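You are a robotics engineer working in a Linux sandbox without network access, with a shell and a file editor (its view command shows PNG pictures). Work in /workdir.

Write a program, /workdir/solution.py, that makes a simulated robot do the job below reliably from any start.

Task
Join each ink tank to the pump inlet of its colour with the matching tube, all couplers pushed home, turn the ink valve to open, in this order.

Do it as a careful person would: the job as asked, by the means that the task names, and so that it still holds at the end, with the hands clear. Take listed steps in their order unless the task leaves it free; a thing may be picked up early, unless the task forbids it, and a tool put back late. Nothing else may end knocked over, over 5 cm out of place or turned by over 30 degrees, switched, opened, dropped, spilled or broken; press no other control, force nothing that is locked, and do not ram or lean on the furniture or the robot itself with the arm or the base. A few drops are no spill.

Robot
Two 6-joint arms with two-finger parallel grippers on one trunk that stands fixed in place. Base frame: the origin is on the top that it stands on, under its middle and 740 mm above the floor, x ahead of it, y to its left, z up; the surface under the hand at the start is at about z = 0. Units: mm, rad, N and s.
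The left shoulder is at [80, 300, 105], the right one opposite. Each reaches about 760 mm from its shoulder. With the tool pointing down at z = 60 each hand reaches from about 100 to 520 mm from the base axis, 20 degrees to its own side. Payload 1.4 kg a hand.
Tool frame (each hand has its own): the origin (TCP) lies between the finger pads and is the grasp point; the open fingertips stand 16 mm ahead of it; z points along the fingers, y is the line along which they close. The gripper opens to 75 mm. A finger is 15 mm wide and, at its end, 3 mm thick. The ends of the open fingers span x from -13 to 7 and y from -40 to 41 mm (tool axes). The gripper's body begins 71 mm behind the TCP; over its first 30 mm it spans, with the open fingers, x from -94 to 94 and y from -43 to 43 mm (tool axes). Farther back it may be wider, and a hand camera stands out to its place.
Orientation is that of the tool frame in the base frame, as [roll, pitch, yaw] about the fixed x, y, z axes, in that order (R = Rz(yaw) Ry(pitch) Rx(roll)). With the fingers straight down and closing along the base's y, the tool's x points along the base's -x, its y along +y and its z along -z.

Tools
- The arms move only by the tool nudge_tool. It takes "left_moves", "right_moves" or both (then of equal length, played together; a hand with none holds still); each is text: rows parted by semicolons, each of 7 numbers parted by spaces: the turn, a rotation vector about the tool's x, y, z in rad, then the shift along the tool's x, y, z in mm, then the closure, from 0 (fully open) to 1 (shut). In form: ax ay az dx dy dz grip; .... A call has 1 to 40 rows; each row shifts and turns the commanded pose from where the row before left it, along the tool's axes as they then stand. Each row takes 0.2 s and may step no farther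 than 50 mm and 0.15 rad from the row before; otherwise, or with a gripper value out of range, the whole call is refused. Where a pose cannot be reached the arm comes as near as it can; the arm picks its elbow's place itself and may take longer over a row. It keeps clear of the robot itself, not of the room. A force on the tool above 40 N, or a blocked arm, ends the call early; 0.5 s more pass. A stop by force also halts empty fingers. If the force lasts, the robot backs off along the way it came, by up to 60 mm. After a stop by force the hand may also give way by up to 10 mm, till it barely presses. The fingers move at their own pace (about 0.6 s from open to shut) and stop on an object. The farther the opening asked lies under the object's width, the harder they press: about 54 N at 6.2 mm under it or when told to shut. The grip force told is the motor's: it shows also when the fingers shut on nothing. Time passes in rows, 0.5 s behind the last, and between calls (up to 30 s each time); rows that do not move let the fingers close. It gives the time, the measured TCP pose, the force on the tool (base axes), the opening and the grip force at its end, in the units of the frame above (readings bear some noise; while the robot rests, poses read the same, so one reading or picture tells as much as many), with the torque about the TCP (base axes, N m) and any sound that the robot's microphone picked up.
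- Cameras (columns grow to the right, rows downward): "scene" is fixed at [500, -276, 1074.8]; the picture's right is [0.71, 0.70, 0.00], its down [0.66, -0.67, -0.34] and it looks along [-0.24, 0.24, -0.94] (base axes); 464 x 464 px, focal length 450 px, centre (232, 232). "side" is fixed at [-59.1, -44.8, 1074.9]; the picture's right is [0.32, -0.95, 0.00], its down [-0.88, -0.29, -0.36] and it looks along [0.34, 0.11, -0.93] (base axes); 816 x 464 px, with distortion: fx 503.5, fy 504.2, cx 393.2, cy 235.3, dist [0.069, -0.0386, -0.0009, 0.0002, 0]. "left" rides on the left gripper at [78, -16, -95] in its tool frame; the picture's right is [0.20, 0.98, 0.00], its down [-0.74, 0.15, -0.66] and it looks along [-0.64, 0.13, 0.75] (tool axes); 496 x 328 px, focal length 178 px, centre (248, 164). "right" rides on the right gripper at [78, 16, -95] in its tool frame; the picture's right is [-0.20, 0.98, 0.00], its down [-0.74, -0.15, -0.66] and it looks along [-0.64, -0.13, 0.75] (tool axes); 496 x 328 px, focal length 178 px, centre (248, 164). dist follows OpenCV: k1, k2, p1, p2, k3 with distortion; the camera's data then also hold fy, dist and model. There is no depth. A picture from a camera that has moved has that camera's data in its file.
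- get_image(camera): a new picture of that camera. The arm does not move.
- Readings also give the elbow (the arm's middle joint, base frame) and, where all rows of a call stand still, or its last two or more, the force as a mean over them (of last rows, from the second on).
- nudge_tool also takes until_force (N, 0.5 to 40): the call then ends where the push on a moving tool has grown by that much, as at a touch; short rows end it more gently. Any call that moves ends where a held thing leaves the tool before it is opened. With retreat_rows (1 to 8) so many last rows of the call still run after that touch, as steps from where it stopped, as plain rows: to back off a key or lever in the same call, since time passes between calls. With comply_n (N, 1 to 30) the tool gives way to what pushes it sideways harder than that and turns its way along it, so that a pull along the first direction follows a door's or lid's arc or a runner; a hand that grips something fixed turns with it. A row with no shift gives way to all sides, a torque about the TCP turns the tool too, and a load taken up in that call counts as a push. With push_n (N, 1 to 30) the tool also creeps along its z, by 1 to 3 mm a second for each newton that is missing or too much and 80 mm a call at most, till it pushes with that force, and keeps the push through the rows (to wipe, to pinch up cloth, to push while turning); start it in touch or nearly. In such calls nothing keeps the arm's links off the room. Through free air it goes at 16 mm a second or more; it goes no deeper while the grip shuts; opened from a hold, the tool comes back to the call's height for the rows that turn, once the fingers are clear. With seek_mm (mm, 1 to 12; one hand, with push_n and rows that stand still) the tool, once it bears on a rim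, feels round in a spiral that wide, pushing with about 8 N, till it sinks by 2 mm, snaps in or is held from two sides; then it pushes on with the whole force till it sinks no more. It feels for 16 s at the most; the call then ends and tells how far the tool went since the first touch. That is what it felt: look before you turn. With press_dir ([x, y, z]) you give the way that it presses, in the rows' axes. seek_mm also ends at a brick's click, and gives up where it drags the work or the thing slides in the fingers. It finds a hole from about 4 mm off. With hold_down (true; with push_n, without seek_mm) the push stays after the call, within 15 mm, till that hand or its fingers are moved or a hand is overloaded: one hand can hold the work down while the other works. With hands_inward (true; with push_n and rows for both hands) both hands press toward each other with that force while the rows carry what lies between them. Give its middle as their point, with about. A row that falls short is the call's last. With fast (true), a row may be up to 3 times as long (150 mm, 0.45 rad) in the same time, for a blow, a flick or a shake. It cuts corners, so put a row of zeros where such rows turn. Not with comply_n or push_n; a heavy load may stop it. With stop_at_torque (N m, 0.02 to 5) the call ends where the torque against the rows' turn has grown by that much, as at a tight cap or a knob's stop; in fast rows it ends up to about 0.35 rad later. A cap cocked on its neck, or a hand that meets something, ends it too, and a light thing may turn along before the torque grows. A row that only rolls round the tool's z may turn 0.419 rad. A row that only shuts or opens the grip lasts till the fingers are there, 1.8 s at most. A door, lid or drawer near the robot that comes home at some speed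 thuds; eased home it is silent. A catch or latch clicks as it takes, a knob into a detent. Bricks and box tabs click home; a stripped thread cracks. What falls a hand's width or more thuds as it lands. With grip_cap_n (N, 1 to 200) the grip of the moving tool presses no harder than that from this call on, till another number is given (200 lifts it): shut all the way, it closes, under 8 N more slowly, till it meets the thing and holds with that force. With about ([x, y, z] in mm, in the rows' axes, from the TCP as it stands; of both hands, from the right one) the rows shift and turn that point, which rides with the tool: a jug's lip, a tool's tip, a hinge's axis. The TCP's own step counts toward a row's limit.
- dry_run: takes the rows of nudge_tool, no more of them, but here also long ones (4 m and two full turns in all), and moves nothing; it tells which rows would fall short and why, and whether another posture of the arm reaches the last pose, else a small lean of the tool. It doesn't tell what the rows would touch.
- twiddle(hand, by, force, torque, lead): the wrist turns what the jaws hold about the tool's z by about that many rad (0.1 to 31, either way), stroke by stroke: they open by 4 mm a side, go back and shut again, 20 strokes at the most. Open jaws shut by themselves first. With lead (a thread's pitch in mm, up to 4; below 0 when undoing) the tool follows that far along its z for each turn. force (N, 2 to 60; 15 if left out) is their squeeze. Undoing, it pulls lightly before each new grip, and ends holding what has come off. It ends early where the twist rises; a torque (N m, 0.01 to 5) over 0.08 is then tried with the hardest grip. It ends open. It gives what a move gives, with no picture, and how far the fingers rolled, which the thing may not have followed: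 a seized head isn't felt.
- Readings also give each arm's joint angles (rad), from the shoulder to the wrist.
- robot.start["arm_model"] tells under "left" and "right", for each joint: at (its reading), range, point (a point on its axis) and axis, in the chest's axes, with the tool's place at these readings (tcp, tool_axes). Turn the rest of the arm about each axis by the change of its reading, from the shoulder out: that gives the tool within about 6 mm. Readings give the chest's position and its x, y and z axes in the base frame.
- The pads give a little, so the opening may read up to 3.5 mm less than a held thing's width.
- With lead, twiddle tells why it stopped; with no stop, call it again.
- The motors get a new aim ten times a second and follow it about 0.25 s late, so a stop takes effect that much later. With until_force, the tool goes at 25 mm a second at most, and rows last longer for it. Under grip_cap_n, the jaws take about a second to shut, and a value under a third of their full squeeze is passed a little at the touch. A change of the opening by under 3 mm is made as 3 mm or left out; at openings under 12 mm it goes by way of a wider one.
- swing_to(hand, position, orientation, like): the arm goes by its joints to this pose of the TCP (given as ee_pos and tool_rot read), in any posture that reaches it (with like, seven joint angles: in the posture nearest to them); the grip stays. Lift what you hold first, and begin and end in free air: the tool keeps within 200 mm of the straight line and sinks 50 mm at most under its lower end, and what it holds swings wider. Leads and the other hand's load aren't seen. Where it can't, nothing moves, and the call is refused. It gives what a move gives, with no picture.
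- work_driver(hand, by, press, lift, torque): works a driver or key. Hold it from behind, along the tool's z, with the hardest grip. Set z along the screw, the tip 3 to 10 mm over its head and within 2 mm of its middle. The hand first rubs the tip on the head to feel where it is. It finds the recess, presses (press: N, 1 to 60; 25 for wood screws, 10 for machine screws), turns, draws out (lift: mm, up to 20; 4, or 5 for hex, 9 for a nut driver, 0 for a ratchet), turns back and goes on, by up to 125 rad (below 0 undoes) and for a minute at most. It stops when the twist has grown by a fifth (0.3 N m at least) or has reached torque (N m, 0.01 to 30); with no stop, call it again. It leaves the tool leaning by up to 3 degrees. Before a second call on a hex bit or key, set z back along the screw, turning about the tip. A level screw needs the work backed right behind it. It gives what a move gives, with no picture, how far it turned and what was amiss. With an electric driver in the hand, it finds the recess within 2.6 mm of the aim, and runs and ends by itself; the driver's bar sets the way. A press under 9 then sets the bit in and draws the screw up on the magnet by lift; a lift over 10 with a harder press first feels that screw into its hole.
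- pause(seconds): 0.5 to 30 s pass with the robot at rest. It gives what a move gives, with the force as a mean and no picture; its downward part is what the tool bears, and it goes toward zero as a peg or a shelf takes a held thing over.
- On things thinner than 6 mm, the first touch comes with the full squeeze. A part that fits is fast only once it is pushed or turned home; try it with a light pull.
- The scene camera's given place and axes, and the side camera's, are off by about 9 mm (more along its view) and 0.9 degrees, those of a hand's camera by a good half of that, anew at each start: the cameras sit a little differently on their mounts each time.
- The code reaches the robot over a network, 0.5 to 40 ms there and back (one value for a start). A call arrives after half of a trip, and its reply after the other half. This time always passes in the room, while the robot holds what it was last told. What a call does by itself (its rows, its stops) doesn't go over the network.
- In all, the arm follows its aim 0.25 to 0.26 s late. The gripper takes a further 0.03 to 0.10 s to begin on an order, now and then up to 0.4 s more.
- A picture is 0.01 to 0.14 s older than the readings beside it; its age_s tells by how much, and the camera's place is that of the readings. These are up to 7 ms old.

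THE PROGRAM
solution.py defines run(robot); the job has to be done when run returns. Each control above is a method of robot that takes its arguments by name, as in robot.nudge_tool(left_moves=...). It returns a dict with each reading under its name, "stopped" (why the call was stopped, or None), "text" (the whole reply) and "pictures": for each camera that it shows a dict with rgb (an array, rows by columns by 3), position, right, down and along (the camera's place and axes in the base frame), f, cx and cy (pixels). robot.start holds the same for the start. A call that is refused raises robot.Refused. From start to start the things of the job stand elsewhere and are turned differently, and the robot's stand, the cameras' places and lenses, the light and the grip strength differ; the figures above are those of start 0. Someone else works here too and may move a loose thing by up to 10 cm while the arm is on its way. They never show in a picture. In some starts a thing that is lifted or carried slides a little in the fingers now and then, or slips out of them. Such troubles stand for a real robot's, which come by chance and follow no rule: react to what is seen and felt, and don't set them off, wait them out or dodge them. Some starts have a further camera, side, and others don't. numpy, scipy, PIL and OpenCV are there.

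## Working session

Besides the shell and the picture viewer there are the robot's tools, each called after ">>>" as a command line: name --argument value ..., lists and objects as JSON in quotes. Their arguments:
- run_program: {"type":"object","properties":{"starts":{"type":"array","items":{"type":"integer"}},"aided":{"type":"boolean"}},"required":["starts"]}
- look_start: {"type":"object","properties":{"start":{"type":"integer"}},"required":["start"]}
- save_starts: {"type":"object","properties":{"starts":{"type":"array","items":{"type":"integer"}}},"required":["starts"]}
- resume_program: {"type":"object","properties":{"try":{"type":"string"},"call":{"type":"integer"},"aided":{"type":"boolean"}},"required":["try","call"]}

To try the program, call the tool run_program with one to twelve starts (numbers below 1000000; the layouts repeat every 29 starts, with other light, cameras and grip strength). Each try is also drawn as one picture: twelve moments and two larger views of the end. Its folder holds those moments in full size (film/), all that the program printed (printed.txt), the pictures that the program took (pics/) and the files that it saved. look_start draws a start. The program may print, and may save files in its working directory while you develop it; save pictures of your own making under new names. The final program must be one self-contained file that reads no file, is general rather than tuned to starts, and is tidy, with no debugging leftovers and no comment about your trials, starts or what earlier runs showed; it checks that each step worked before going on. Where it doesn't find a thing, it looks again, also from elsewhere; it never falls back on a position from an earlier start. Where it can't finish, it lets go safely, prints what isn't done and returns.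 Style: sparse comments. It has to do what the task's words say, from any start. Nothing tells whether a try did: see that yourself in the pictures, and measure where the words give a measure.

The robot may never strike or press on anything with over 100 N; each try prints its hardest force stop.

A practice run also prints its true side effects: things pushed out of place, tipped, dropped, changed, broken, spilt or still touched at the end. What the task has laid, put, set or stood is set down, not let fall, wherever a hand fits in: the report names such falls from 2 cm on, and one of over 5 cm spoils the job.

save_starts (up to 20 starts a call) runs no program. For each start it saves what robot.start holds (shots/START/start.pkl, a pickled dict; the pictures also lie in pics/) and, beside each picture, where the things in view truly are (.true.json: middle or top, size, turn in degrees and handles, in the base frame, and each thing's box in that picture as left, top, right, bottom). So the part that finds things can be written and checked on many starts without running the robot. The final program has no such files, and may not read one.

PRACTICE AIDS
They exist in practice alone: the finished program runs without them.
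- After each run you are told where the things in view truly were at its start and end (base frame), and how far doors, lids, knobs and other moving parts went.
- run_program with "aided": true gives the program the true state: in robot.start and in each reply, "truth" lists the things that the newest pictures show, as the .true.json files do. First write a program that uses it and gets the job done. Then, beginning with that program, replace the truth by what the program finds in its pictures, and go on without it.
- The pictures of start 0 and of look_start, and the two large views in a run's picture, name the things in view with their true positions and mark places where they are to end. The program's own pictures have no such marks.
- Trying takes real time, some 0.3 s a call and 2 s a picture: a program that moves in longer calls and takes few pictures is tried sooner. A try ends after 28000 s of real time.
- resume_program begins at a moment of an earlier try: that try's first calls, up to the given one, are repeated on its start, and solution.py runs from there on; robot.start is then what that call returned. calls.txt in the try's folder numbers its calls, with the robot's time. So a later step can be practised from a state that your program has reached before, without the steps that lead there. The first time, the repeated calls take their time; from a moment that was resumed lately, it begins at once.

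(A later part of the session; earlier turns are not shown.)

```bash
cd /workdir; sed -n 1,290p src/e_job.py
```

```text
class Grasp(namedtuple("Grasp", "lean turn hold along slack")):
    """The hand's lean and its turn from the coupler's heading.

    The tool point hold meets the axis at along; the hand may come to rest too high by slack.
    """

    def on(self, coupler):
        tool = tool_pose((0, 0, 0), coupler.yaw + self.turn, self.lean)
        return shifted(tool, coupler.at(self.along) - tool[:3, :3] @ self.hold)


# The gripper's body needs the greater lean to clear the tanks, and the lesser one to clear the table.
PLUG_GRASPS = [Grasp(0.63, 0, (1.5, 0, 9.5), -5, 2), Grasp(0.735, 0, (1.5, 0, 10), -8.5, 2)]
SEATED_GRASP = Grasp(0.87, 0, (1.5, 0, 9), -7, 0)
SHIFT_GRASPS = [Grasp(lean, turn, (1, 0, 12), -3, 4) for turn in (0, np.pi) for lean in (0.45, 0.15, 0.65, -0.2)]
TUBE_GRASPS = [Grasp(lean, turn, (1, 0, 13), 0, 1) for turn in (0, np.pi) for lean in (0.45, 0.15, 0.65)]
TUBE_OPENING = 4.0

# "plug" takes a coupler to its socket. "shift" lays it at a spot, for a better grasp. "tug" does so with a piece
# of the tube, where the fingers cannot get at the coupler.
Step = namedtuple("Step", "kind arm coupler grasp task spot")
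EFFORT = {"plug": 0, "shift": 35, "tug": 90}
# Side is 1 if the socket is the left one of its colour, else -1. Anchor is where the tube's other end is.
Task = namedtuple("Task", "socket side anchor tied")


def plug_pose(held, socket, offset=(0, 0, 0), lean=0.0):
    """The tool pose that brings the held coupler's nose to the socket's mouth, plus an offset and more lean."""
    turn = tool_pose((0, 0, 0), 0, np.arctan2(held.axis[2], -held.axis[0]))[:3, :3]
    turn = rot(-Y * lean) @ rot(np.cross(turn @ held.axis, X)) @ turn
    return pose(turn, socket_at(socket) + offset - turn @ held.at(NOSE_END))


def extra_lean(panel, held, socket, most):
    """The least lean that keeps the hand clear when the held coupler is home, or None."""
    for lean in np.arange(0, most, 0.01):
        if panel.clearance(plug_pose(held, socket, X * HOME_DEPTH, lean)) > 4:
            return lean
    return None


def under_arch(sockets, coupler):
    """How much a tube between these sockets would be in the way of grasping the coupler."""
    half = np.ptp(SOCKET_Y[sockets]) / 2
    depth = np.sqrt(2 * (TUBE_LENGTH / np.pi) ** 2 - half ** 2)
    x, y, _ = coupler.at(-15) - (-36, SOCKET_Y[sockets].mean(), 0)
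    beyond = (np.hypot(min(x, 0) / depth, y / half) - 1) * min(depth, half)
    return max(np.exp(-(beyond / 25) ** 2), 0.6 * (beyond < 0))


def nearest_first(arms, y):
    return sorted(arms, key=lambda arm: -arm.side * (y + arm.model[7]))


def check_hold(arm):
    if not 11 < arm.opening < 16:
        raise Trouble(f"the {arm.name} hand does not hold the coupler")


class Insertion:
    """Feels for a socket's mouth with the held coupler, and pushes the coupler home."""

    # Force, added lean and added yaw. Pushing a little downward as well spares the wrist.
    PUSHES = ((16, 0, 0), (20, 0, 0), (23, 0.03, 0), (26, 0.06, 0), (26, 0.06, 0.04), (26, 0.06, -0.04), (28, 0.09, 0))

    def __init__(self, arm, held, socket, lean):
        self.arm, self.held, self.socket, self.lean = arm, held, socket, lean
        self.tip, self.turn = held.at(NOSE_END), self.target(0, 0, 0)[:3, :3]
        self.grid = lattice(*[np.arange(-6, 6.1, 0.5)] * 2)
        radius = np.linalg.norm(self.grid, axis=-1)
        self.belief = np.exp(-radius ** 2 / 3) + 0.05 * np.exp(-radius ** 2 / 18)
        self.depths, arm.snapped = [0.0], False

    def target(self, *offset):
        return plug_pose(self.held, self.socket, offset, self.lean)

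    def nose(self, tool):
        return carry(tool, self.tip) - socket_at(self.socket)

    def push(self, force, down=0.15, lean=0.0, yaw=0.0):
        self.arm.press(self.tip, rot((0, -lean, yaw)) @ self.turn, force * (X - down * Z))
        note('    push', force, self.nose(self.arm.tool), wrench(self.arm, self.tip), 'SNAP' * self.arm.snapped)  #dbg
        return self.arm.snapped

    def drive(self):
        """Pushes harder and harder. Tells whether the coupler snapped in."""
        for force, lean, yaw in self.PUSHES:
            if self.arm.snapped:
                break
            self.push(force, 0.35, lean, yaw)
        self.push(12)
        return self.push(0)

    def touch(self):
        """Tries the likeliest place of the mouth. Tells whether the coupler is in the socket."""
        arm, face = self.arm, np.median(self.depths)
        aim = self.grid.reshape(-1, 2)[np.argmax(cv2.GaussianBlur(self.belief, (0, 0), 2.5))]
        arm.move(self.target(-14, *aim), self.target(-5, *aim), pace=4)
        miss = np.clip(self.nose(arm.tool)[1:] - aim, -6, 6)
        arm.move(self.target(face + 1.5, *(aim - miss)), pace=2.5, free=False)
        note('   touch', aim, miss, self.nose(arm.tool))  #dbg
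        check_hold(arm)
        self.push(5)
        first = self.nose(arm.tool)[0]
        self.push(11)
        seen = self.nose(arm.loaded_tool(X * 11))
        note('    seen', seen)  #dbg
        if seen[0] > face + 2.5 or self.nose(arm.tool)[0] > first + 3.5:
            if self.drive() or self.nose(arm.tool)[0] > face + 6.5:
                return True
        else:
            self.push(0)
        self.belief *= 1 - 0.85 * np.exp(-(np.linalg.norm(self.grid - seen[1:], axis=-1) / 1.7) ** 4)
        self.depths.append(np.clip(seen[0], -2.5, 2.5))
        arm.move(shifted(arm.tool, -12 * X), pace=6)
        return False


class Planner:
    """Chooses the next step from what a set of views shows."""

    def __init__(self, arms, panel, views, daring):
        self.arms, self.panel, self.daring = arms, panel, daring
        self.scene = Scene(views, panel)

    def can_grasp(self, arm, grasp, coupler, skip):
        tool = grasp.on(coupler)
        return (self.scene.obstruction(tool, skip) < grasp.slack + self.daring and self.panel.clearance(tool) > 2
                and arm.reaches(tool, shifted(tool, Z * 50)))

    def can_plug(self, arm, held, socket):
        lean = extra_lean(self.panel, held, socket, 0.025)
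        tool = plug_pose(held, socket, X * HOME_DEPTH, lean or 0)
        return lean is not None and arm.reaches(tool, shifted(tool, (-60, 0, 50)))

    def pluggers(self, coupler, socket):
        arms = nearest_first(self.arms, (SOCKET_Y[socket] + coupler.centre[1]) / 2)
        return [(arm, grasp) for arm, grasp in itertools.product(arms, PLUG_GRASPS)
                if self.can_plug(arm, coupler.moved(inv(grasp.on(coupler))), socket)]

    def plugs(self, coupler, task):
        for arm, grasp in self.pluggers(coupler, task.socket):
            if self.can_grasp(arm, grasp, coupler, self.scene.part(coupler, -99, 30)):
                yield Step("plug", arm, coupler, grasp, task, None)

    def spots(self, coupler, task, skip):
        """Places to lay the coupler, best first: those from which it can be plugged even if the tube turns it."""
        rated = []
        for x, apart in itertools.product(range(-85, -210, -20), range(60, 620, 20)):
            place = np.array([x, task.anchor[1] + task.side * apart, BODY_R])
            span = np.linalg.norm(place - task.anchor)
            ease = task.side * min(0.0047 * apart - 0.0035 * (x + 70), 1.3)
            if abs(place[1]) > 400 or task.tied and span > 270:
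                continue
            sprung = Coupler(coupler.colour, place + (12, 8 * task.side, 0), heading(ease))
            for share in (1, 0.5, 0):
                spot = Coupler(coupler.colour, place, heading(ease * share))
                cost = (40 * self.scene.crowding(spot, skip) + spot.apart(coupler) / 10 + abs(x + 115) / 6
                        + 15 * abs(ease) * abs(share - 0.5) + max(100 - apart, 0, span - 200) / 2)
                rated.append((cost, spot, sprung))
        rated = sorted(rated, key=lambda entry: entry[0])[:150]
        pluggers = self.pluggers(Coupler(coupler.colour, (0, 0, 0), X), task.socket)
        for demands in (2, 1, 0):
            for _, *outcomes in rated:
                if all(any(self.can_grasp(*plugger, outcome, skip) for plugger in pluggers)
                       for outcome in outcomes[:demands]):
                    yield outcomes[0]

    def holds(self, grasps, coupler, skip):
        return [(arm, grasp) for grasp in grasps for arm in nearest_first(self.arms, coupler.centre[1])
                if self.can_grasp(arm, grasp, coupler, skip)]

    def shifts(self, coupler, task):
        holds = self.holds(SHIFT_GRASPS, coupler, self.scene.part(coupler, -99, 30))
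        moving = self.scene.part(coupler, -99, TUBE_LENGTH)
        for spot in self.spots(coupler, task, moving) if holds else ():
            for arm, grasp in holds:
                if self.can_grasp(arm, grasp, spot, moving):
                    yield Step("shift", arm, coupler, grasp, task, spot)

    def tugs(self, end, task):
        """End is a loose coupler or, if that is not in sight, the one at the tube's other end."""
        run, loose = self.scene.runs[end], end in self.scene.loose
        moving = self.scene.part(end, -99 if loose else TUBE_LENGTH / 2, 999)
        for k in range(2, len(run) - 1) if loose else range(len(run) - 3, 20, -1):
            to_tail = k * STRIDE if loose else TUBE_LENGTH - k * STRIDE
            piece = Coupler(end.colour, (*run[k, :2], max(TUBE_R, run[k, 2] - 5)),
                            unit(run[k - 1] - run[k + 1]) * (1 if loose else -1))
            holds = self.holds(TUBE_GRASPS, piece, self.scene.part(end, k * STRIDE - 45, k * STRIDE + 45))
            for spot in self.spots(piece, task, moving) if holds else ():
                spot = Coupler(end.colour, (*spot.at(-min(to_tail - TAIL_END, 60))[:2], TUBE_R + 3), spot.axis)
                if task.tied and np.linalg.norm(spot.centre - task.anchor) > 0.9 * (TUBE_LENGTH - to_tail):
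                    continue
                for arm, grasp in holds:
                    if spot.apart(piece) > 40 and self.can_grasp(arm, grasp, spot, moving):
                        yield Step("tug", arm, piece, grasp, task, spot)

    def tasks(self, colour):
        """What is left to do for a tube, by coupler; its left end is for the left socket."""
        free, ends = self.panel.free(colour), [end for end in self.scene.runs if end.colour == colour]
        if len(free) == 1:
            anchor = ends[0].centre
            return {ends[-1]: Task(free[0], np.sign(SOCKET_Y[free[0]] - anchor[1]), anchor, True)}
        if len(free) == 2 and len(ends) == 2:
            left, right = ends
            if np.cross(left.axis + right.axis + X / 2, left.centre - right.centre)[2] < 0:
                left, right = right, left
            return {left: Task(free[0], 1, right.centre, False), right: Task(free[1], -1, left.centre, False)}
        if len(free) == 2 and ends:
            anchor = self.scene.runs[ends[0]][-1]
            side = 1 if ends[0].centre[1] > anchor[1] else -1
            return {ends[0]: Task(free[side < 0], side, anchor, False)}
        return {}

    def cost(self, coupler, task):
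        """A begun tube comes first; then one that lies free, will cover no coupler and will not cross itself."""
        crowding = 20 * self.scene.crowding(coupler, self.scene.part(coupler, -99, TUBE_LENGTH))
        if task.tied:
            return min(crowding, 30) - 80
        crosses = (SOCKET_Y[task.socket] - task.anchor[1]) * task.side < 0
        drag = max(0, np.linalg.norm(socket_at(task.socket) - task.anchor) - 200)
        covered = sum(under_arch(self.panel.free(coupler.colour), other) for other in self.scene.loose
                      if other.colour != coupler.colour)
        return crowding + 90 * crosses + drag / 8 + 25 * covered

    def steps(self, colours, tries):
        """Possible steps, best first. What has been tried often comes later."""
        rated = []
        for colour in colours:
            for end, task in self.tasks(colour).items():
                ways = {"tug": self.tugs}
                if end in self.scene.loose:
                    ways.update(plug=self.plugs, shift=self.shifts)
                cost = self.cost(end, task) + 10 * tries[colour].total()
                note(' option', cs(end), 'to', SOCKET_Y[task.socket], f'cost {cost:.0f}')  #dbg
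                rated += [(cost + EFFORT[kind] + 25 * tries[colour][kind], way(end, task)) for kind, way in ways.items()]
        for _, steps in sorted(rated, key=lambda pair: pair[0]):
            yield from itertools.islice(steps, 3)


class Job:
    def __init__(self, robot):
        self.panel = Panel()
        self.arms = [Arm(robot, name, self.panel) for name in SIDES]
        self.views, self.tries = [], {colour: Counter() for colour in COLOURS}

    def use(self, arm):
        for other in self.arms:
            if other is not arm:
                other.park()
        return arm

    def find_panel(self):
        for _ in range(3):
            for arm in self.arms[::-1]:
                self.views += self.use(arm).calibrate()
            colours = all(len(arm.sightings) >= 3 for arm in self.arms) and read_colours(self.views)
            if colours:
                self.panel.colours = colours
                return
        raise Trouble("the sockets were not found")

    def look_from(self, arm, places, lean=0.0):
        views = []
        for place in places:
            target = arm.leant(place, 0, lean)
            if target is not None:
                self.use(arm).travel(target, FULL_OPENING)
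                views.append(arm.look())
        return views

    def survey(self, variant=0):
        """New views of the whole table; each variant looks from other places."""
        back, aside = SURVEY_SHIFTS[variant % len(SURVEY_SHIFTS)]
        self.views = []
        for arm in sorted(self.arms, key=lambda arm: arm.parked):
            places = [(x - back, arm.side * (y + aside), z) for x, y, z in TABLE_LOOKS]
            self.views += self.look_from(arm, places[::1 if arm.parked else -1])

    def glance(self, y):
        """New views of the table around this y."""
        arm = min(nearest_first(self.arms, y), key=lambda arm: arm.parked or arm.side * (y + arm.model[7]) < -40)
        way = 1 if arm.tool[1, 3] < y else -1
        self.views = self.look_from(arm, [(-150, y - 70 * way, 130), (-85, y, 130), (-150, y + 70 * way, 130)])

    def choose(self, steps):
        """The first of the steps that the arm can get to without meeting the robot itself, or None."""
        for step in steps:
```

```bash
cd /workdir; sed -n 290,560p src/e_job.py
```

```text
        for step in steps:
            if self.use(step.arm).clears_itself(*step.arm.route(step.grasp.on(step.coupler))):
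                return step
        return None

    def pick(self, step):
        """Takes the coupler up. Returns it in the tool frame."""
        arm, coupler = step.arm, step.coupler
        for height in (45, 20):
            above_it = shifted(step.grasp.on(coupler), Z * height - 8 * coupler.axis * np.cos(step.grasp.turn))
            if height == 45:
                arm.travel(above_it, GRASP_OPENING)
            else:
                arm.move(above_it, pace=15)
            miss = arm.tool[:3, 3] - above_it[:3, 3]
            view = arm.look()
            coupler = refit(view, coupler)
            if coupler is None:
                raise Trouble(f"the {step.coupler.colour} coupler is not where it was seen")
            note('  pre', height, cs(coupler), f'{nose_first([view], coupler):.2f}', miss)  #dbg
            mark(coupler)  #dbg
        arm.settle(step.grasp.on(coupler), np.clip(0.6 * miss, -1.5, 1.5))
        arm.set_opening(0)
        note('  closed', arm.opening, dg(difference(arm.tool, step.grasp.on(coupler))))  #dbg
        check_hold(arm)
        held = coupler.moved(inv(arm.tool))
        arm.move(shifted(arm.tool, Z * (CARRY_Z - coupler.centre[2])), pace=15)
        check_hold(arm)
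        return Coupler(held.colour, held.centre * [1, 0, 1], unit(held.axis * [1, 0, 1]))

    @staticmethod
    def pinch(step):
        """Takes a piece of tube up with a light grip. Returns it in the tool frame."""
        arm, tool = step.arm, step.grasp.on(step.coupler)
        arm.travel(shifted(tool, Z * 45), GRASP_OPENING)
        arm.look()
        arm.settle(tool)
        arm.set_opening(TUBE_OPENING)
        note('  pinched', arm.opening, arm.reply[arm.name + '_finger_force'])  #dbg
        arm.move(shifted(arm.tool, Z * (CARRY_Z - step.coupler.centre[2])), pace=15)
        return step.coupler.moved(inv(tool))

    @staticmethod
    def bring(arm, held, target):
        """Carries the coupler, low and clear of the plugged ones, to a tool pose."""
        def on_the_way(tool):
            coupler = held.moved(tool)
            return shifted(tool, (min(0, CARRY_X - NOSE_END - coupler.centre[0]), 0, CARRY_Z - coupler.centre[2]))

        arm.move(on_the_way(arm.tool), on_the_way(target), target, pace=20)

    def measure(self, arm, held, socket):
        """Finds the coupler in the fingers, with the table behind it."""
        targets = [plug_pose(held, socket, (CARRY_X, 0, 0), lean) for lean in (-0.45, -0.3, -0.15, 0)]
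        self.bring(arm, held, next((t for t in targets if arm.reaches(t) and self.panel.clearance(t) > 6), targets[-1]))
        check_hold(arm)
        found = fit_held(arm.look(), held, (2.5, 0.04))
        note('  held', cs(held), '->', cs(found), arm.opening)  #dbg
        mark(found.moved(arm.tool))  #dbg
        if found.quality < 0.45:
            raise Trouble(f"the {held.colour} coupler does not sit well in the fingers")
        return found

    def plug(self, arm, held, socket):
        for _ in range(4):
            held = self.measure(arm, held, socket)
            lean = extra_lean(self.panel, held, socket, 0.075)
            if lean is None:
                raise Trouble("the hand would touch a tank")
            insertion = Insertion(arm, held, socket, lean)
            arm.move(insertion.target(-40, 0, 8), insertion.target(-16, 0, 0), pace=15)
            arm.look()
            try:
                if any(insertion.touch() for _ in range(6)):
                    return
            except Stopped:
                check_hold(arm)
        raise Trouble(f"the {held.colour} coupler does not go in")

    def push_home(self, arm, socket, depth):
        """Takes a new hold of a coupler that is in its socket, and pushes it in."""
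        coupler = seated(self.panel.colours[socket], socket, depth)
        tool = SEATED_GRASP.on(coupler)
        self.use(arm).travel(shifted(tool, (-15, 0, 30)), GRASP_OPENING)
        arm.look()
        arm.settle(tool)
        arm.set_opening(0)
        try:
            check_hold(arm)
            Insertion(arm, coupler.moved(inv(arm.tool)), socket, 0).drive()
        finally:
            self.let_go(arm)

    def lay(self, arm, held, grasp, spot):
        tool = grasp.on(spot)
        tool = shifted(tool, Z * max(0, spot.centre[2] + 1 - held.moved(tool).centre[2]))
        self.bring(arm, held, shifted(tool, Z * 25))
        arm.move(tool, pace=8, free=False)

    @staticmethod
    def let_go(arm):
        arm.set_opening(max(GRASP_OPENING, arm.opening + 8 * (arm.grip == 1)))
        back = -heading(yaw_of(arm.tool)) * np.hypot(*arm.tool[:2, 2])
        arm.move(shifted(arm.tool, 18 * back + 14 * Z), shifted(arm.tool, 40 * back + 50 * Z), pace=12)

    def take(self, step):
        """Does a step. If it fails, what is in the hand goes back to where it lay."""
        note('STEP', step.kind, step.arm.name, cs(step.coupler), 'to', SOCKET_Y[step.task.socket], step.grasp[:2], step.spot and cs(step.spot), 't', step.arm.reply['t'])  #dbg
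        arm, socket, tries = self.use(step.arm), step.task.socket, self.tries[step.coupler.colour]
        tries[step.kind] += 1
        try:
            held = self.pinch(step) if step.kind == "tug" else self.pick(step)
            if step.kind == "plug":
                self.plug(arm, held, socket)
                self.panel.plugged.add(socket)
                tries.clear()
            else:
                self.lay(arm, held, step.grasp, step.spot)
        except Trouble:
            if arm.grip == 1 and arm.opening > 2 and arm.tool[2, 3] > step.coupler.centre[2] + 22:
                self.lay(arm, step.coupler.moved(inv(step.grasp.on(step.coupler))), step.grasp, step.coupler)
            raise
        finally:
            self.let_go(arm)
        if step.kind == "plug" and not arm.snapped:
            self.push_home(arm, socket, HOME_DEPTH - 2)

    def all_home(self):
        """Looks at every socket; pushes in a coupler that stands out, and frees a socket that has lost its own."""
        self.survey()
        sound = True
        for socket, colour in enumerate(self.panel.colours):
            arm, y = nearest_first(self.arms, SOCKET_Y[socket])[0], SOCKET_Y[socket]
            out, views = standing_out(self.views, colour, socket), []
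            for place in ((-60, y, 110), (-40, y + 15, 120), (-90, y - 15, 110)):
                if out is None or out > 2.5:
                    views += self.look_from(arm, [place])
                    out = standing_out(views, colour, socket)
            note('  seat', socket, colour, out, len(views))  #dbg
            if out is None:
                self.panel.plugged.discard(socket)
                sound = False
            elif out > 2.5:
                self.push_home(arm, socket, HOME_DEPTH - out)
                sound &= not arm.snapped
        return sound

    def next_step(self, last):
        """Goes on with the tube of the last step if it can, else with any."""
        colour = last and last.coupler.colour
        if last and self.panel.free(colour) and self.tries[colour].total() < 3:
            y = SOCKET_Y[last.task.socket]
            if last.task.socket in self.panel.plugged:
                self.glance(np.clip(last.task.anchor[1], y - 250, y + 250))
            else:
                self.glance((last.spot or last.coupler).centre[1])
            planner = Planner(self.arms, self.panel, self.views, 0)
            if sum(end.colour == colour for end in planner.scene.runs) == 2:
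                steps = planner.steps([colour], self.tries)
                step = self.choose(itertools.takewhile(lambda step: step.kind != "tug", steps))
                if step:
                    return step
        for variant in range(len(SURVEY_SHIFTS)):
            if last or variant:
                self.survey(variant)
            step = self.choose(Planner(self.arms, self.panel, self.views, 2 * variant).steps(COLOURS, self.tries))
            if step:
                return step
        return None

    def join_tubes(self):
        step = None
        for _ in range(70):
            try:
                if len(self.panel.plugged) == len(SOCKET_Y) and self.all_home():
                    return
                if len(self.panel.plugged) < len(SOCKET_Y):
                    step = self.next_step(step)
                    if step is None:
                        break
                    self.take(step)
            except Trouble as trouble:
                print(f"Trying again: {trouble}.")
                note('TROUBLE', trouble)  #dbg
        missing = [colour for colour in COLOURS if self.panel.free(colour)]
        raise Trouble(f"these tubes are not joined: {', '.join(missing)}" if missing else "a coupler may not be home")

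    def find_lever(self, arm):
        for x, y, z in ((-40, 20, 170), (-60, 0, 150), (-20, 35, 180), (-40, -20, 170)):
            for view in self.look_from(arm, [(x, y * arm.side, z)]):
                bearing = lever_bearing(view)
                note('  lever', bearing and np.degrees(bearing))  #dbg
                if bearing is not None:
                    return bearing
        raise Trouble("the valve's lever was not found")

    def lever_hand(self):
        """An arm, and a turn of its tool, with which the fingertips can follow the lever."""
        places = [HUB + LEVER_REACH * heading(bearing) + Z * z for bearing in (-0.9, -2, -3) for z in (0, 35)]
        for lean, arm, yaw in itertools.product((0.45, 0.6, 0.75), self.arms[::-1], (0.35, 0, 0.7)):
            tools = [tool_pose(place, -arm.side * yaw, lean) for place in places]
            if arm.reaches(*tools) and min(map(self.panel.clearance, tools)) > 5:
                return arm, tools[0][:3, :3]
        raise Trouble("the valve is out of reach")

    def push_lever(self, arm, turn, bearing):
        """Pushes the lever round with the shut fingers till it meets its stop."""
        def place(angle):
            return HUB + LEVER_REACH * heading(angle) - 1.5 * Z

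        def angle_now():
            return bearing_of(carry(arm.tool, pad) - HUB)

        pad, force = Z * 12, 0
        start = pose(turn, place(bearing + 0.6) - turn @ pad)
        arm.travel(shifted(start, Z * 35), 0)
        arm.move(start, pace=8)
        for _ in range(30):
            angle = angle_now()
            arm.press(pad, turn, force * heading(angle - 0.1 - np.pi / 2), place(angle - 0.15) - carry(arm.tool, pad))
            note('    turn', force, np.degrees(angle_now()).round(), carry(arm.tool, pad), wrench(arm, pad), arm.reply['text'].split('left_ee')[0][:80], arm.reply['text'].split('chest axes')[-1][50:150])  #dbg
            if angle - angle_now() < 0.06:
                force += 1.5
            if force > (6 if angle < LEVER_OPEN + 0.5 else 14) or angle < LEVER_OPEN:
                break
        arm.press(pad, turn, 0 * X)
        back = pose(turn, place(angle_now() + 0.3) - turn @ pad)
        arm.move(back, shifted(back, Z * 45), pace=10)

    def open_valve(self):
        arm, turn = self.lever_hand()
        for _ in range(5):
            bearing = self.find_lever(arm)
            if bearing < LEVER_OPEN + 0.08:
                return
            try:
                self.push_lever(arm, turn, bearing)
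            except Stopped:
                arm.move(shifted(arm.tool, Z * 45))
        raise Trouble("the valve does not turn")


def run(robot):
    job = Job(robot)
    try:
        job.find_panel()
        job.join_tubes()
        job.open_valve()
    except (Trouble, robot.Refused) as trouble:
        print(f"Not done: {trouble}; the valve is not open.")
        note('FAILED', trouble)  #dbg
    for arm in job.arms:
        try:
            arm.park()
        except (Trouble, robot.Refused) as trouble:
            print(f"The {arm.name} arm is not drawn back: {trouble}.")
```

```bash
cd /workdir; cat src/c_coupler.py
```

```text
class Coupler:
    """Middle of the body, and the axis from tail to nose."""

    def __init__(self, colour, centre, axis, quality=0.0):
        self.colour, self.centre, self.axis, self.quality = colour, np.asarray(centre, float), axis, quality
        self.sightings = []

    @property
    def yaw(self):
        return np.arctan2(self.axis[1], self.axis[0])

    def at(self, along):
        return self.centre + np.multiply.outer(along, self.axis)

    def apart(self, other):
        return np.linalg.norm((self.centre - other.centre)[:2])

    def moved(self, t):
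        return Coupler(self.colour, carry(t, self.centre), t[:3, :3] @ self.axis, self.quality)

    def nudged(self, step):
        return Coupler(self.colour, self.centre + step[:3], rot(step[3:6]) @ self.axis)

    def outline(self, view, ends, count):
        """Offsets from the centre, and normals in the picture, along the silhouette of a round part."""
        side = unit(np.cross(self.axis, view.camera[:3, 1]))
        angles = np.arange(48) * np.pi / 24
        circle = np.outer(np.cos(angles), side) + np.outer(np.sin(angles), np.cross(side, self.axis))
        rims = np.vstack([along * self.axis + radius * circle for along, radius in ends])
        uv = view.project(self.centre + rims)
        hull = cv2.convexHull(uv.astype(np.float32), clockwise=False, returnPoints=False)[:, 0]
        hull = np.r_[hull, hull[0]]
        runs = np.diff(uv[hull], axis=0)
        marks = np.r_[0, np.cumsum(np.linalg.norm(runs, axis=1))]
        places = (np.arange(count) + 0.5) * marks[-1] / count
        offsets = np.stack([np.interp(places, marks, rims[hull, k]) for k in range(3)], -1)
        return offsets, unit(runs[np.searchsorted(marks, places) - 1][:, ::-1] * [1, -1]), uv[hull]


TABLE_LIMITS = (-340, -6, -620, 620)
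BODY = ((-BODY_HALF, BODY_R), (BODY_HALF, BODY_R))
TAIL = ((TAIL_END, TAIL_R - 0.5), (-BODY_HALF, TAIL_R + 0.4))


def probe(view, centres, axes):
    """A function that reads a likeness at places along and beside each of these couplers."""
    sight = unit(centres - view.camera[:3, 3])
    across = unit(np.cross(axes, sight))
    slant = (axes * sight).sum(-1, keepdims=True)
    bulge = np.minimum(4.5 * abs(slant) / np.sqrt(1 - slant ** 2), 25)[..., None]

    def mean(kind, alongs, sides, beyond=0):
        along, side = (np.ravel(g)[:, None] for g in np.meshgrid(alongs, sides))
        along = along + beyond * np.sign(along) * bulge
        uv = view.project(centres[:, None] + along * axes[:, None] + side * across[:, None])
        return (sample(view.map(kind), uv) * view.clear(uv, 0)).reshape(len(centres), len(sides), -1)

    return mean


def lying_score(view, colour, centres, axes):
    """How well a coupler of this colour, at each of these places, explains the picture."""
    mean = probe(view, centres, axes)
    body = mean(colour, (-11, -5, 0, 6, 12), (-5, 0, 5)).mean((1, 2))
    flanks = mean(colour, (-11, -4, 4, 11), (-10.5, 10.5)).mean((1, 2))
    ends = mean(colour, (-17.5, 17.5), (-6.5, 6.5), 1).mean((1, 2))
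    tube = (mean(colour, (-27, -31, -35), (-1.5, 0, 1.5)).max(1) - mean(colour, (29, 33, 37), (0,))[:, 0]).mean(1)
    tail = (mean("white", (-18, -20), (-1.5, 1.5)) - mean("white", (18, 20), (-1.5, 1.5), 0.5)).mean((1, 2))
    return body - 0.7 * flanks - 0.4 * ends + 0.2 * tube + 0.2 * tail


def best_lying(view, colour, centre, yaws, along, across):
    yaw, ahead, aside = (np.ravel(g) for g in np.meshgrid(yaws, along, across))
    axes = np.c_[np.cos(yaw), np.sin(yaw), 0 * yaw]
    centres = centre + ahead[:, None] * axes + aside[:, None] * np.cross(Z, axes)
    score = lying_score(view, colour, centres, axes)
    best = score.argmax()
    return Coupler(colour, centres[best], axes[best], score[best])


def fit_coupler(view, coupler, priors, reaches=(4, 2.5, 2)):
    """Fits the silhouettes of body and tail. The quality is the share of the body's that is seen."""
    colour = coupler.colour

    def body_edge(inner, outer):
        good = likeness(inner, colour) - likeness(outer, colour) > 0.45
        if colour == "black":
            good |= (likeness(inner, colour) > 0.5) & (outer[..., 2] > inner[..., 2] + 0.3)
        return good

    def tail_edge(inner, outer):
        return (likeness(inner, "neutral") > 0.5) & (likeness(outer, "white") < likeness(inner, "white") - 0.4)

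    for reach in reaches:
        offsets, normals, _ = coupler.outline(view, BODY, 64)
        tail_offsets, tail_normals, tail_hull = coupler.outline(view, TAIL, 24)
        uv, tail_uv = view.project(coupler.centre + offsets), view.project(coupler.centre + tail_offsets)
        hull = tail_hull.astype(np.float32)
        usable = np.array([cv2.pointPolygonTest(hull, tuple(map(float, p)), True) < -1 for p in uv])
        usable &= view.clear(uv)
        found, seen = view.edges(uv, normals, reach, body_edge, 2)
        found &= usable
        tail_found, tail_seen = view.edges(tail_uv, tail_normals, min(reach, 2.5), tail_edge, 1.5)
        tail_found &= (view.camera[:3, 3] - coupler.centre) @ coupler.axis > 0
        tail_found &= view.clear(tail_uv)
        offsets, normals, seen = (np.r_[a[found], b[tail_found]] for a, b in
                                  ((offsets, tail_offsets), (normals, tail_normals), (seen, tail_seen)))
        if len(offsets) < 12:
            return Coupler(colour, coupler.centre, coupler.axis)

        def misses(step):
            return ((view.project(coupler.centre + step[:3] + offsets @ rot(step[3:]).T) - seen) * normals).sum(1)

        def cost(step):
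            return np.r_[softened(misses(step), reach / 4) / 0.6, priors(coupler.nudged(step)),
                         100 * step[3:] @ coupler.axis]

        step = least_squares(cost, np.zeros(6), x_scale=[1] * 3 + [0.03] * 3, max_nfev=12).x
        close = abs(misses(step)) < 0.9
        coupler = coupler.nudged(step)
    coupler.quality = close[:found.sum()].sum() / max(usable.sum(), 40)
    return coupler


def on_table(coupler):
    return [(coupler.centre[2] - BODY_R) / 1.2, coupler.axis[2] / 0.04]


def lying_couplers(view, colour, limits):
    """The couplers of a colour that lie within limits (x0, x1, y0, y1) on the table."""
    x, y = np.arange(limits[0], limits[1], 1.5), np.arange(limits[2], limits[3], 1.5)
    grid = np.stack(np.meshgrid(x, y, BODY_R, indexing="ij"), -1)[:, :, 0]
    uv = view.project(grid)
    eye = view.camera[:3, 3]
    near = (np.linalg.norm(grid - eye, axis=-1) < 380) & ((grid - eye) @ view.camera[:3, 2] > 40)
    blobs = cv2.GaussianBlur(sample(view.map(colour), uv) * view.clear(uv, 0) * near, (0, 0), 3)
    blobs = blobs - 0.5 * cv2.GaussianBlur(blobs, (0, 0), 10)
    peaks = np.argwhere((blobs == cv2.dilate(blobs, np.ones((9, 9)))) & (blobs > 0.42))
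    found = []
    for peak in sorted(map(tuple, peaks), key=lambda p: -blobs[p])[:10]:
        rough = best_lying(view, colour, grid[peak], np.arange(24) * np.pi / 12, np.arange(-9, 10, 3), (-2, 0, 2))
        rough = best_lying(view, colour, rough.centre, rough.yaw + np.arange(-3, 4) * 0.06,
                           np.arange(-2, 3), (-1, 0, 1))
        if rough.quality < 0.6:
            continue
        coupler = fit_coupler(view, rough, on_table, (2.5, 2))
        if coupler.quality > 0.35 and coupler.axis @ rough.axis > 0.92 and coupler.apart(rough) < 10:
            coupler.quality *= rough.quality
            found.append(coupler)
    return distinct(found)


def distinct(couplers):
    kept = []
    for coupler in sorted(couplers, key=lambda c: -c.quality):
        if all(coupler.apart(other) > 14 for other in kept):
            kept.append(coupler)
    return kept


def fused(sightings, start):
    """One coupler from (eye, fit, error) sightings, each of which tells directions but hardly range."""
    eyes, errors = np.array([s[0] for s in sightings]), np.array([s[2] for s in sightings])[:, None]
    sights = unit(np.array([s[1].centre for s in sightings]) - eyes)
    normals = np.cross(sights, [s[1].axis for s in sightings])

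    def cost(step):
        trial = start.nudged(step)
        misses = np.c_[np.cross(trial.centre - eyes, sights), 40 * normals @ trial.axis] / errors
        return np.r_[softened(misses.ravel(), 2), softened(np.array(on_table(trial)), 1.2),
                     100 * step[3:] @ start.axis]

    coupler = start.nudged(least_squares(cost, np.zeros(6), x_scale=[1] * 3 + [0.03] * 3, max_nfev=15).x)
    coupler.sightings, coupler.quality = sightings, sum(s[1].quality for s in sightings)
    return coupler


def nose_first(views, coupler):
    """How much better the views fit the coupler as it is than turned end for end."""
    centres, both = np.tile(coupler.centre, (2, 1)), np.array([coupler.axis, -coupler.axis])
    leads = [-np.diff(lying_score(view, coupler.colour, centres, both))[0] for view in views]
    return np.average(leads, weights=[np.linalg.norm(view.camera[:3, 3] - coupler.centre) ** -2 for view in views])


def find_couplers(views, colour):
    """The loose couplers of a colour that the views show, the surest first."""
    fits = [(view.camera[:3, 3], fit) for view in views for fit in lying_couplers(view, colour, TABLE_LIMITS)]
    found = []
    for best in distinct([fit for _, fit in fits]):
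        group = [(eye, fit, 0.6 + np.linalg.norm(fit.centre - eye) / 200) for eye, fit in fits
                 if fit.apart(best) < 14 and abs(fit.axis @ best.axis) > 0.9]
        coupler = fused(group, best)
        if nose_first(views, coupler) < 0:
            coupler.axis = -coupler.axis
        found.append(coupler)
    return [coupler for coupler in distinct(found) if coupler.quality > 0.6]


def refit(view, coupler):
    """The coupler as a closer view shows it, or None if it is not there."""
    def near(trial):
        return np.r_[(trial.centre - coupler.centre) / 3, (trial.axis - coupler.axis) / 0.05]

    fit = fit_coupler(view, coupler, near, (6, 4, 2.5, 2))
    note('   refit', cs(fit))  #dbg
    if fit.quality < 0.3:
        return None
    earlier = [(eye, seen, max(error, 1.2)) for eye, seen, error in coupler.sightings]
    return fused(earlier + [(view.camera[:3, 3], fit, 0.3)], fit)


def seated(colour, socket, depth=HOME_DEPTH):
    return Coupler(colour, socket_at(socket) + X * (depth - NOSE_END), X)


def standing_out(views, colour, socket):
    """How far the socket's coupler stands out from home, or None if none is seen in it."""
    home, outs, scores = seated(colour, socket), np.arange(-3, 10, 0.5), []
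    for view in views:
        sight = home.at(-BODY_HALF) - view.camera[:3, 3]
        if np.linalg.norm(sight) > 290 or abs(unit(sight)[0]) > 0.8 or not view.clear(view.project(home.at(-outs - 16))).all():
            continue
        mean = probe(view, home.at(-outs), np.tile(X, (len(outs), 1)))
        body, shoulder = mean(colour, (-12, -9, -6), (-5.5, 0, 5.5)), mean(colour, (-16.5,), (-6.5, 6.5), 1)
        tail, around = mean("white", (-16, -18, -20), (-1.5, 1.5)), mean("white", (-11, -9, -25, -27), (-1.5, 1.5))
        first, second = (body, shoulder) if colour == "white" else (tail, around)
        scores.append((first.mean((1, 2)) - second.mean((1, 2))) * (body.mean((1, 2)) > 0.6))
    scores = [score for score in scores if score.max() > 0.5]
    if not scores:
        return None
    score = np.mean(scores, 0)
    # A white body merges with its white tail, and so looks longer.
    return outs[score > score.max() - 0.1].mean() - 3 * (colour == "white")


def lever_bearing(view):
    """Where the valve's lever points from its hub, or None if that is not plain."""
    offsets = lattice(np.arange(-70, 31), np.arange(-70, 31), (0,))[:, :, 0]
    uv = view.project(HUB + offsets)
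    clear, red = view.clear(uv), sample(view.tones, uv)[..., 0]
    if clear.mean() < 0.5:
        return None
    low, high = np.percentile(red[clear], (40, 97))
    mask = (clear & (red > (low + high) / 2)).astype(np.uint8)
    labels = cv2.connectedComponents(mask)[1]
    lever = labels == np.bincount(labels.ravel(), mask.ravel()).argmax()
    if high - low < 0.5 or not clear[cv2.dilate(lever.astype(np.uint8), np.ones((5, 5))) > 0].all():
        return None
    points = offsets[lever]
    along = np.linalg.eigh(np.cov(points.T))[1][:, -1]
    along *= np.sign(along @ points.mean(0))
    for _ in range(3):
        ends = [points[abs(points @ along - radius) < 6] for radius in (22, 40)]
        if min(map(len, ends)) < 50:
            return None
        along = unit(ends[0].mean(0) + ends[1].mean(0))
    if unit(ends[1].mean(0) - ends[0].mean(0)) @ along < 0.985:
        return None
    return bearing_of(along)


def held_contour(eye, centres, axes, opening):
    """Edges of held couplers in the tool frame: points, tangents, and which of them show.

    In order: rear rim (24), foot of the tail (9), far rim (9), sides (6).
    """
    centres, axes = centres[:, None], axes[:, None]
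    top = unit(np.cross(np.cross(axes, eye - centres), axes))
    side = np.cross(axes, top)

    def arc(along, radius, angles):
        cos, sin = np.cos(angles)[:, None], np.sin(angles)[:, None]
        return centres + along * axes + radius * (cos * top + sin * side), cos * side - sin * top

    height = ((eye - centres) * top).sum(-1, keepdims=True)
    graze = np.minimum(BODY_R / height, 1)
    flanks = [(centres + np.array([-7, 0, 7])[:, None] * axes + BODY_R * (graze * top + s * np.sqrt(1 - graze ** 2) * side),
               axes.repeat(3, 1)) for s in (1, -1)]
    parts = [arc(-BODY_HALF, BODY_R, np.arange(24) * np.pi / 12), arc(-BODY_HALF, TAIL_R, np.linspace(-1.5, 1.5, 9)),
             arc(BODY_HALF, BODY_R, np.linspace(-1.1, 1.1, 9))] + flanks
    points, tangents = (np.concatenate([p[k] for p in parts], 1) for k in (0, 1))
    share = (FINGER_FRONT - eye[0]) / (points[..., :1] - eye[0])
    crossing = eye + share * (points - eye)
    shown = (share[..., 0] > 1) | (abs(crossing[..., 1]) < opening / 2 - 0.7) | (crossing[..., 2] > FINGERTIP[2])
    rim = (points - eye) * (((centres - eye) * axes).sum(-1, keepdims=True) - BODY_HALF) / ((points - eye) * axes).sum(-1, keepdims=True)
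    apart = np.linalg.norm(eye + rim - centres + BODY_HALF * axes, axis=-1) > BODY_R + 1.2
    shown[:, :33] = True
    shown[:, 33:] &= apart[:, 33:]
    return points, tangents, shown


def fit_held(view, held, spread):
    """Finds the coupler between the fingers (tool frame), within about spread (mm, rad) of held."""
    eye, smooth = view.mount[:3, 3], cv2.GaussianBlur(view.rgb, (0, 0), 0.5)

    def pictured(centres, axes):
        points, tangents, shown = held_contour(eye, centres, axes, view.opening)
        uv = view.project(points, view.mount)
        return uv, unit(view.project(points + 0.1 * tangents, view.mount) - uv)[..., ::-1] * [1, -1], shown

    def strength(centres, axes):
        uv, normals, shown = pictured(centres, axes)
        a, b = sample(smooth, uv + 0.7 * normals), sample(smooth, uv - 0.7 * normals)
        contrast = np.linalg.norm(a - b, axis=-1) / ((a + b).mean(-1) + 30)
        return contrast / (contrast + 0.12), shown

    up = np.cross(Y, held.axis)
    steps = np.stack(np.meshgrid(*(np.arange(-n, n + 0.01, d) for n, d in
                                   ((2.5 * spread[0], 2.0), (2, 0.5), (2.5 * spread[0], 0.5)))), -1).reshape(-1, 3)
    centres = held.centre * [1, 0, 1] + steps @ np.array([held.axis, Y, up])
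    score = strength(centres, np.tile(held.axis, (len(steps), 1)))[0][:, :33].mean(1)
    rear = centres[np.argmax(score - 0.004 * (steps ** 2 / [spread[0] ** 2, 1, spread[0] ** 2]).sum(1))] - BODY_HALF * held.axis
    turns = np.arange(-3 * spread[1], 3 * spread[1], 0.008)
    axes = rot(np.outer(turns, Y)) @ held.axis
    score, shown = (part[:, 33:] for part in strength(rear + BODY_HALF * axes, axes))
    axis = axes[np.argmax((score * shown).sum(1) / (shown.sum(1) + 1) - 0.01 * (turns / spread[1]) ** 2)]
    found = Coupler(held.colour, rear + BODY_HALF * axis, axis)

    for reach in (1.5, 1.0):
        uv, normals, shown = (part[0] for part in pictured(found.centre[None], found.axis[None]))
        good, seen = view.edges(uv, normals, reach, lambda inner, outer: 1, 1.5)
        good &= shown

        def misses(step):
            trial = found.nudged(step)
            return ((pictured(trial.centre[None], trial.axis[None])[0][0] - seen) * normals).sum(1)

        def cost(step):
            trial = found.nudged(step)
            return np.r_[softened(misses(step)[good], 0.4) / 0.4, trial.centre[1], trial.axis[1] / 0.012,
                         (trial.centre - held.centre) / spread[0], (trial.axis - held.axis) / spread[1], 100 * step[3:] @ found.axis]

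        step = least_squares(cost, np.zeros(6), x_scale=[1] * 3 + [0.03] * 3, max_nfev=10).x
        close = good & (abs(misses(step)) < 0.6)
        found = found.nudged(step)
    found.quality = close.sum() / shown.sum()
    return found


STRIDE = 8.0
BENDS = np.array([(r * np.cos(a), r * np.sin(a)) for r, n in ((0, 1), (0.13, 6), (0.28, 8), (0.45, 8))
                  for a in np.arange(n) * 2 * np.pi / n])


def support(views, colour, points):
    """From -1 to 1: how well the views agree that a tube of this colour passes each point."""
    votes, weights = 0, 1.0
    for view in views:
        near = np.clip((420 - np.linalg.norm(points - view.camera[:3, 3], axis=-1)) / 200, 0, 1)
        if near.any():
            uv = view.project(points)
            weight = near * view.clear(uv)
            votes, weights = votes + weight * (2 * sample(view.ridges(colour), uv) - 1), weights + weight
    return votes / weights + np.zeros(points.shape[:-1])


def trace(views, coupler, length):
    """Follows the tube from a coupler's tail by a beam search, as far as it is seen."""
    paths, ways, scores = coupler.at(np.array([[TAIL_END]])), -coupler.axis[None], np.zeros(1)
    for _ in range(int(length / STRIDE)):
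        aside = unit(np.cross(ways, Z))
        ends = paths[:, -1:] + STRIDE * unit(ways[:, None] + BENDS @ np.stack([aside, np.cross(aside, ways)], 1))
        ends[..., 2] = np.maximum(ends[..., 2], TUBE_R)
        strain = 2 * (BENDS ** 2).sum(1) + ends[..., 2] / 200 + np.maximum(ends[..., 2] - 55, 0) / 40
        gains = scores[:, None] + support(views, coupler.colour, ends) - strain
        order = np.argsort(-gains.ravel())
        cells = np.round(ends.reshape(-1, 3)[order] / 2.5) @ (1, 1e3, 1e6)
        parent, bend = np.divmod(order[np.sort(np.unique(cells, return_index=True)[1])[:120]], len(BENDS))
        ways, scores = unit(ends[parent, bend] - paths[parent, -1]), gains[parent, bend]
        paths = np.concatenate([paths[parent], ends[parent, bend, None]], 1)
    sure = np.cumsum(support(views, coupler.colour, paths[0, 1:]) - 0.15)
    return paths[0, :np.argmax(np.r_[0, sure]) + 1]


class Scene:
    """The loose couplers and the run of the tubes, as a set of views shows them."""

    def __init__(self, views, panel):
        self.loose, self.runs, balls = [], {}, [np.zeros((0, 6))]
        self.owners = []
        for colour in COLOURS:
            plugged = [seated(colour, i) for i in panel.plugged if panel.colours[i] == colour]
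            loose = find_couplers(views, colour)[:2 - len(plugged)] if len(plugged) < 2 else []
            self.loose += loose
            for end in plugged + loose:
                run = self.runs[end] = trace(views, end, TUBE_LENGTH / len(plugged + loose) + STRIDE)
                marks = np.arange(0, len(run) - 0.9, 0.5)
                tube = np.stack([np.interp(marks, np.arange(len(run)), column) for column in run.T], -1)
                give = np.minimum(tube[:, 2] - TUBE_R, (marks * STRIDE) ** 2 / 120 if end in plugged else np.inf)
                spine = np.arange(-9.0, 10, 4.5)
                balls += [np.c_[tube, np.full(len(tube), TUBE_R), give, marks * STRIDE],
                          np.c_[end.at(spine), np.full(len(spine), BODY_R), 0 * spine, TAIL_END - spine]]
                self.owners += [end] * (len(tube) + len(spine))
        balls = np.vstack(balls)
        self.points, (self.radii, self.give, self.along) = balls[:, :3], balls[:, 3:].T

    def part(self, end, first, last):
        """Marks what belongs to this end, between two distances along its tube."""
        return np.array([owner is end for owner in self.owners], bool) & (self.along > first) & (self.along < last)

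    def obstruction(self, tool, skip):
        """How far above this pose the hand, coming down, would be held up by what is not skipped."""
        hand = carry(tool, HAND)
        hand = hand[hand[:, 2] < 75]
        near = ~skip & np.all((self.points > hand.min(0) - 9) & (self.points < hand.max(0) + 9) | (Z > 0), 1)
        points, radii, give = self.points[near], self.radii[near], self.give[near]
        gaps = ((points[:, None, :2] - hand[:, :2]) ** 2).sum(-1)
        rise = np.sqrt(np.clip((radii[:, None] + 1) ** 2 - gaps, 0, radii[:, None] ** 2))
        return np.max(((points[:, 2] - give)[:, None] + rise - hand[:, 2])[rise > 0], initial=0)

    def crowding(self, coupler, skip):
        """About the number of tubes that pass close by or over the coupler."""
        gaps = np.linalg.norm((self.points[~skip, None] - coupler.at(np.array([-22, -8, 6])))[..., :2], axis=-1)
        return np.exp(-(gaps.min(1) / 24) ** 2).sum() / 10
```

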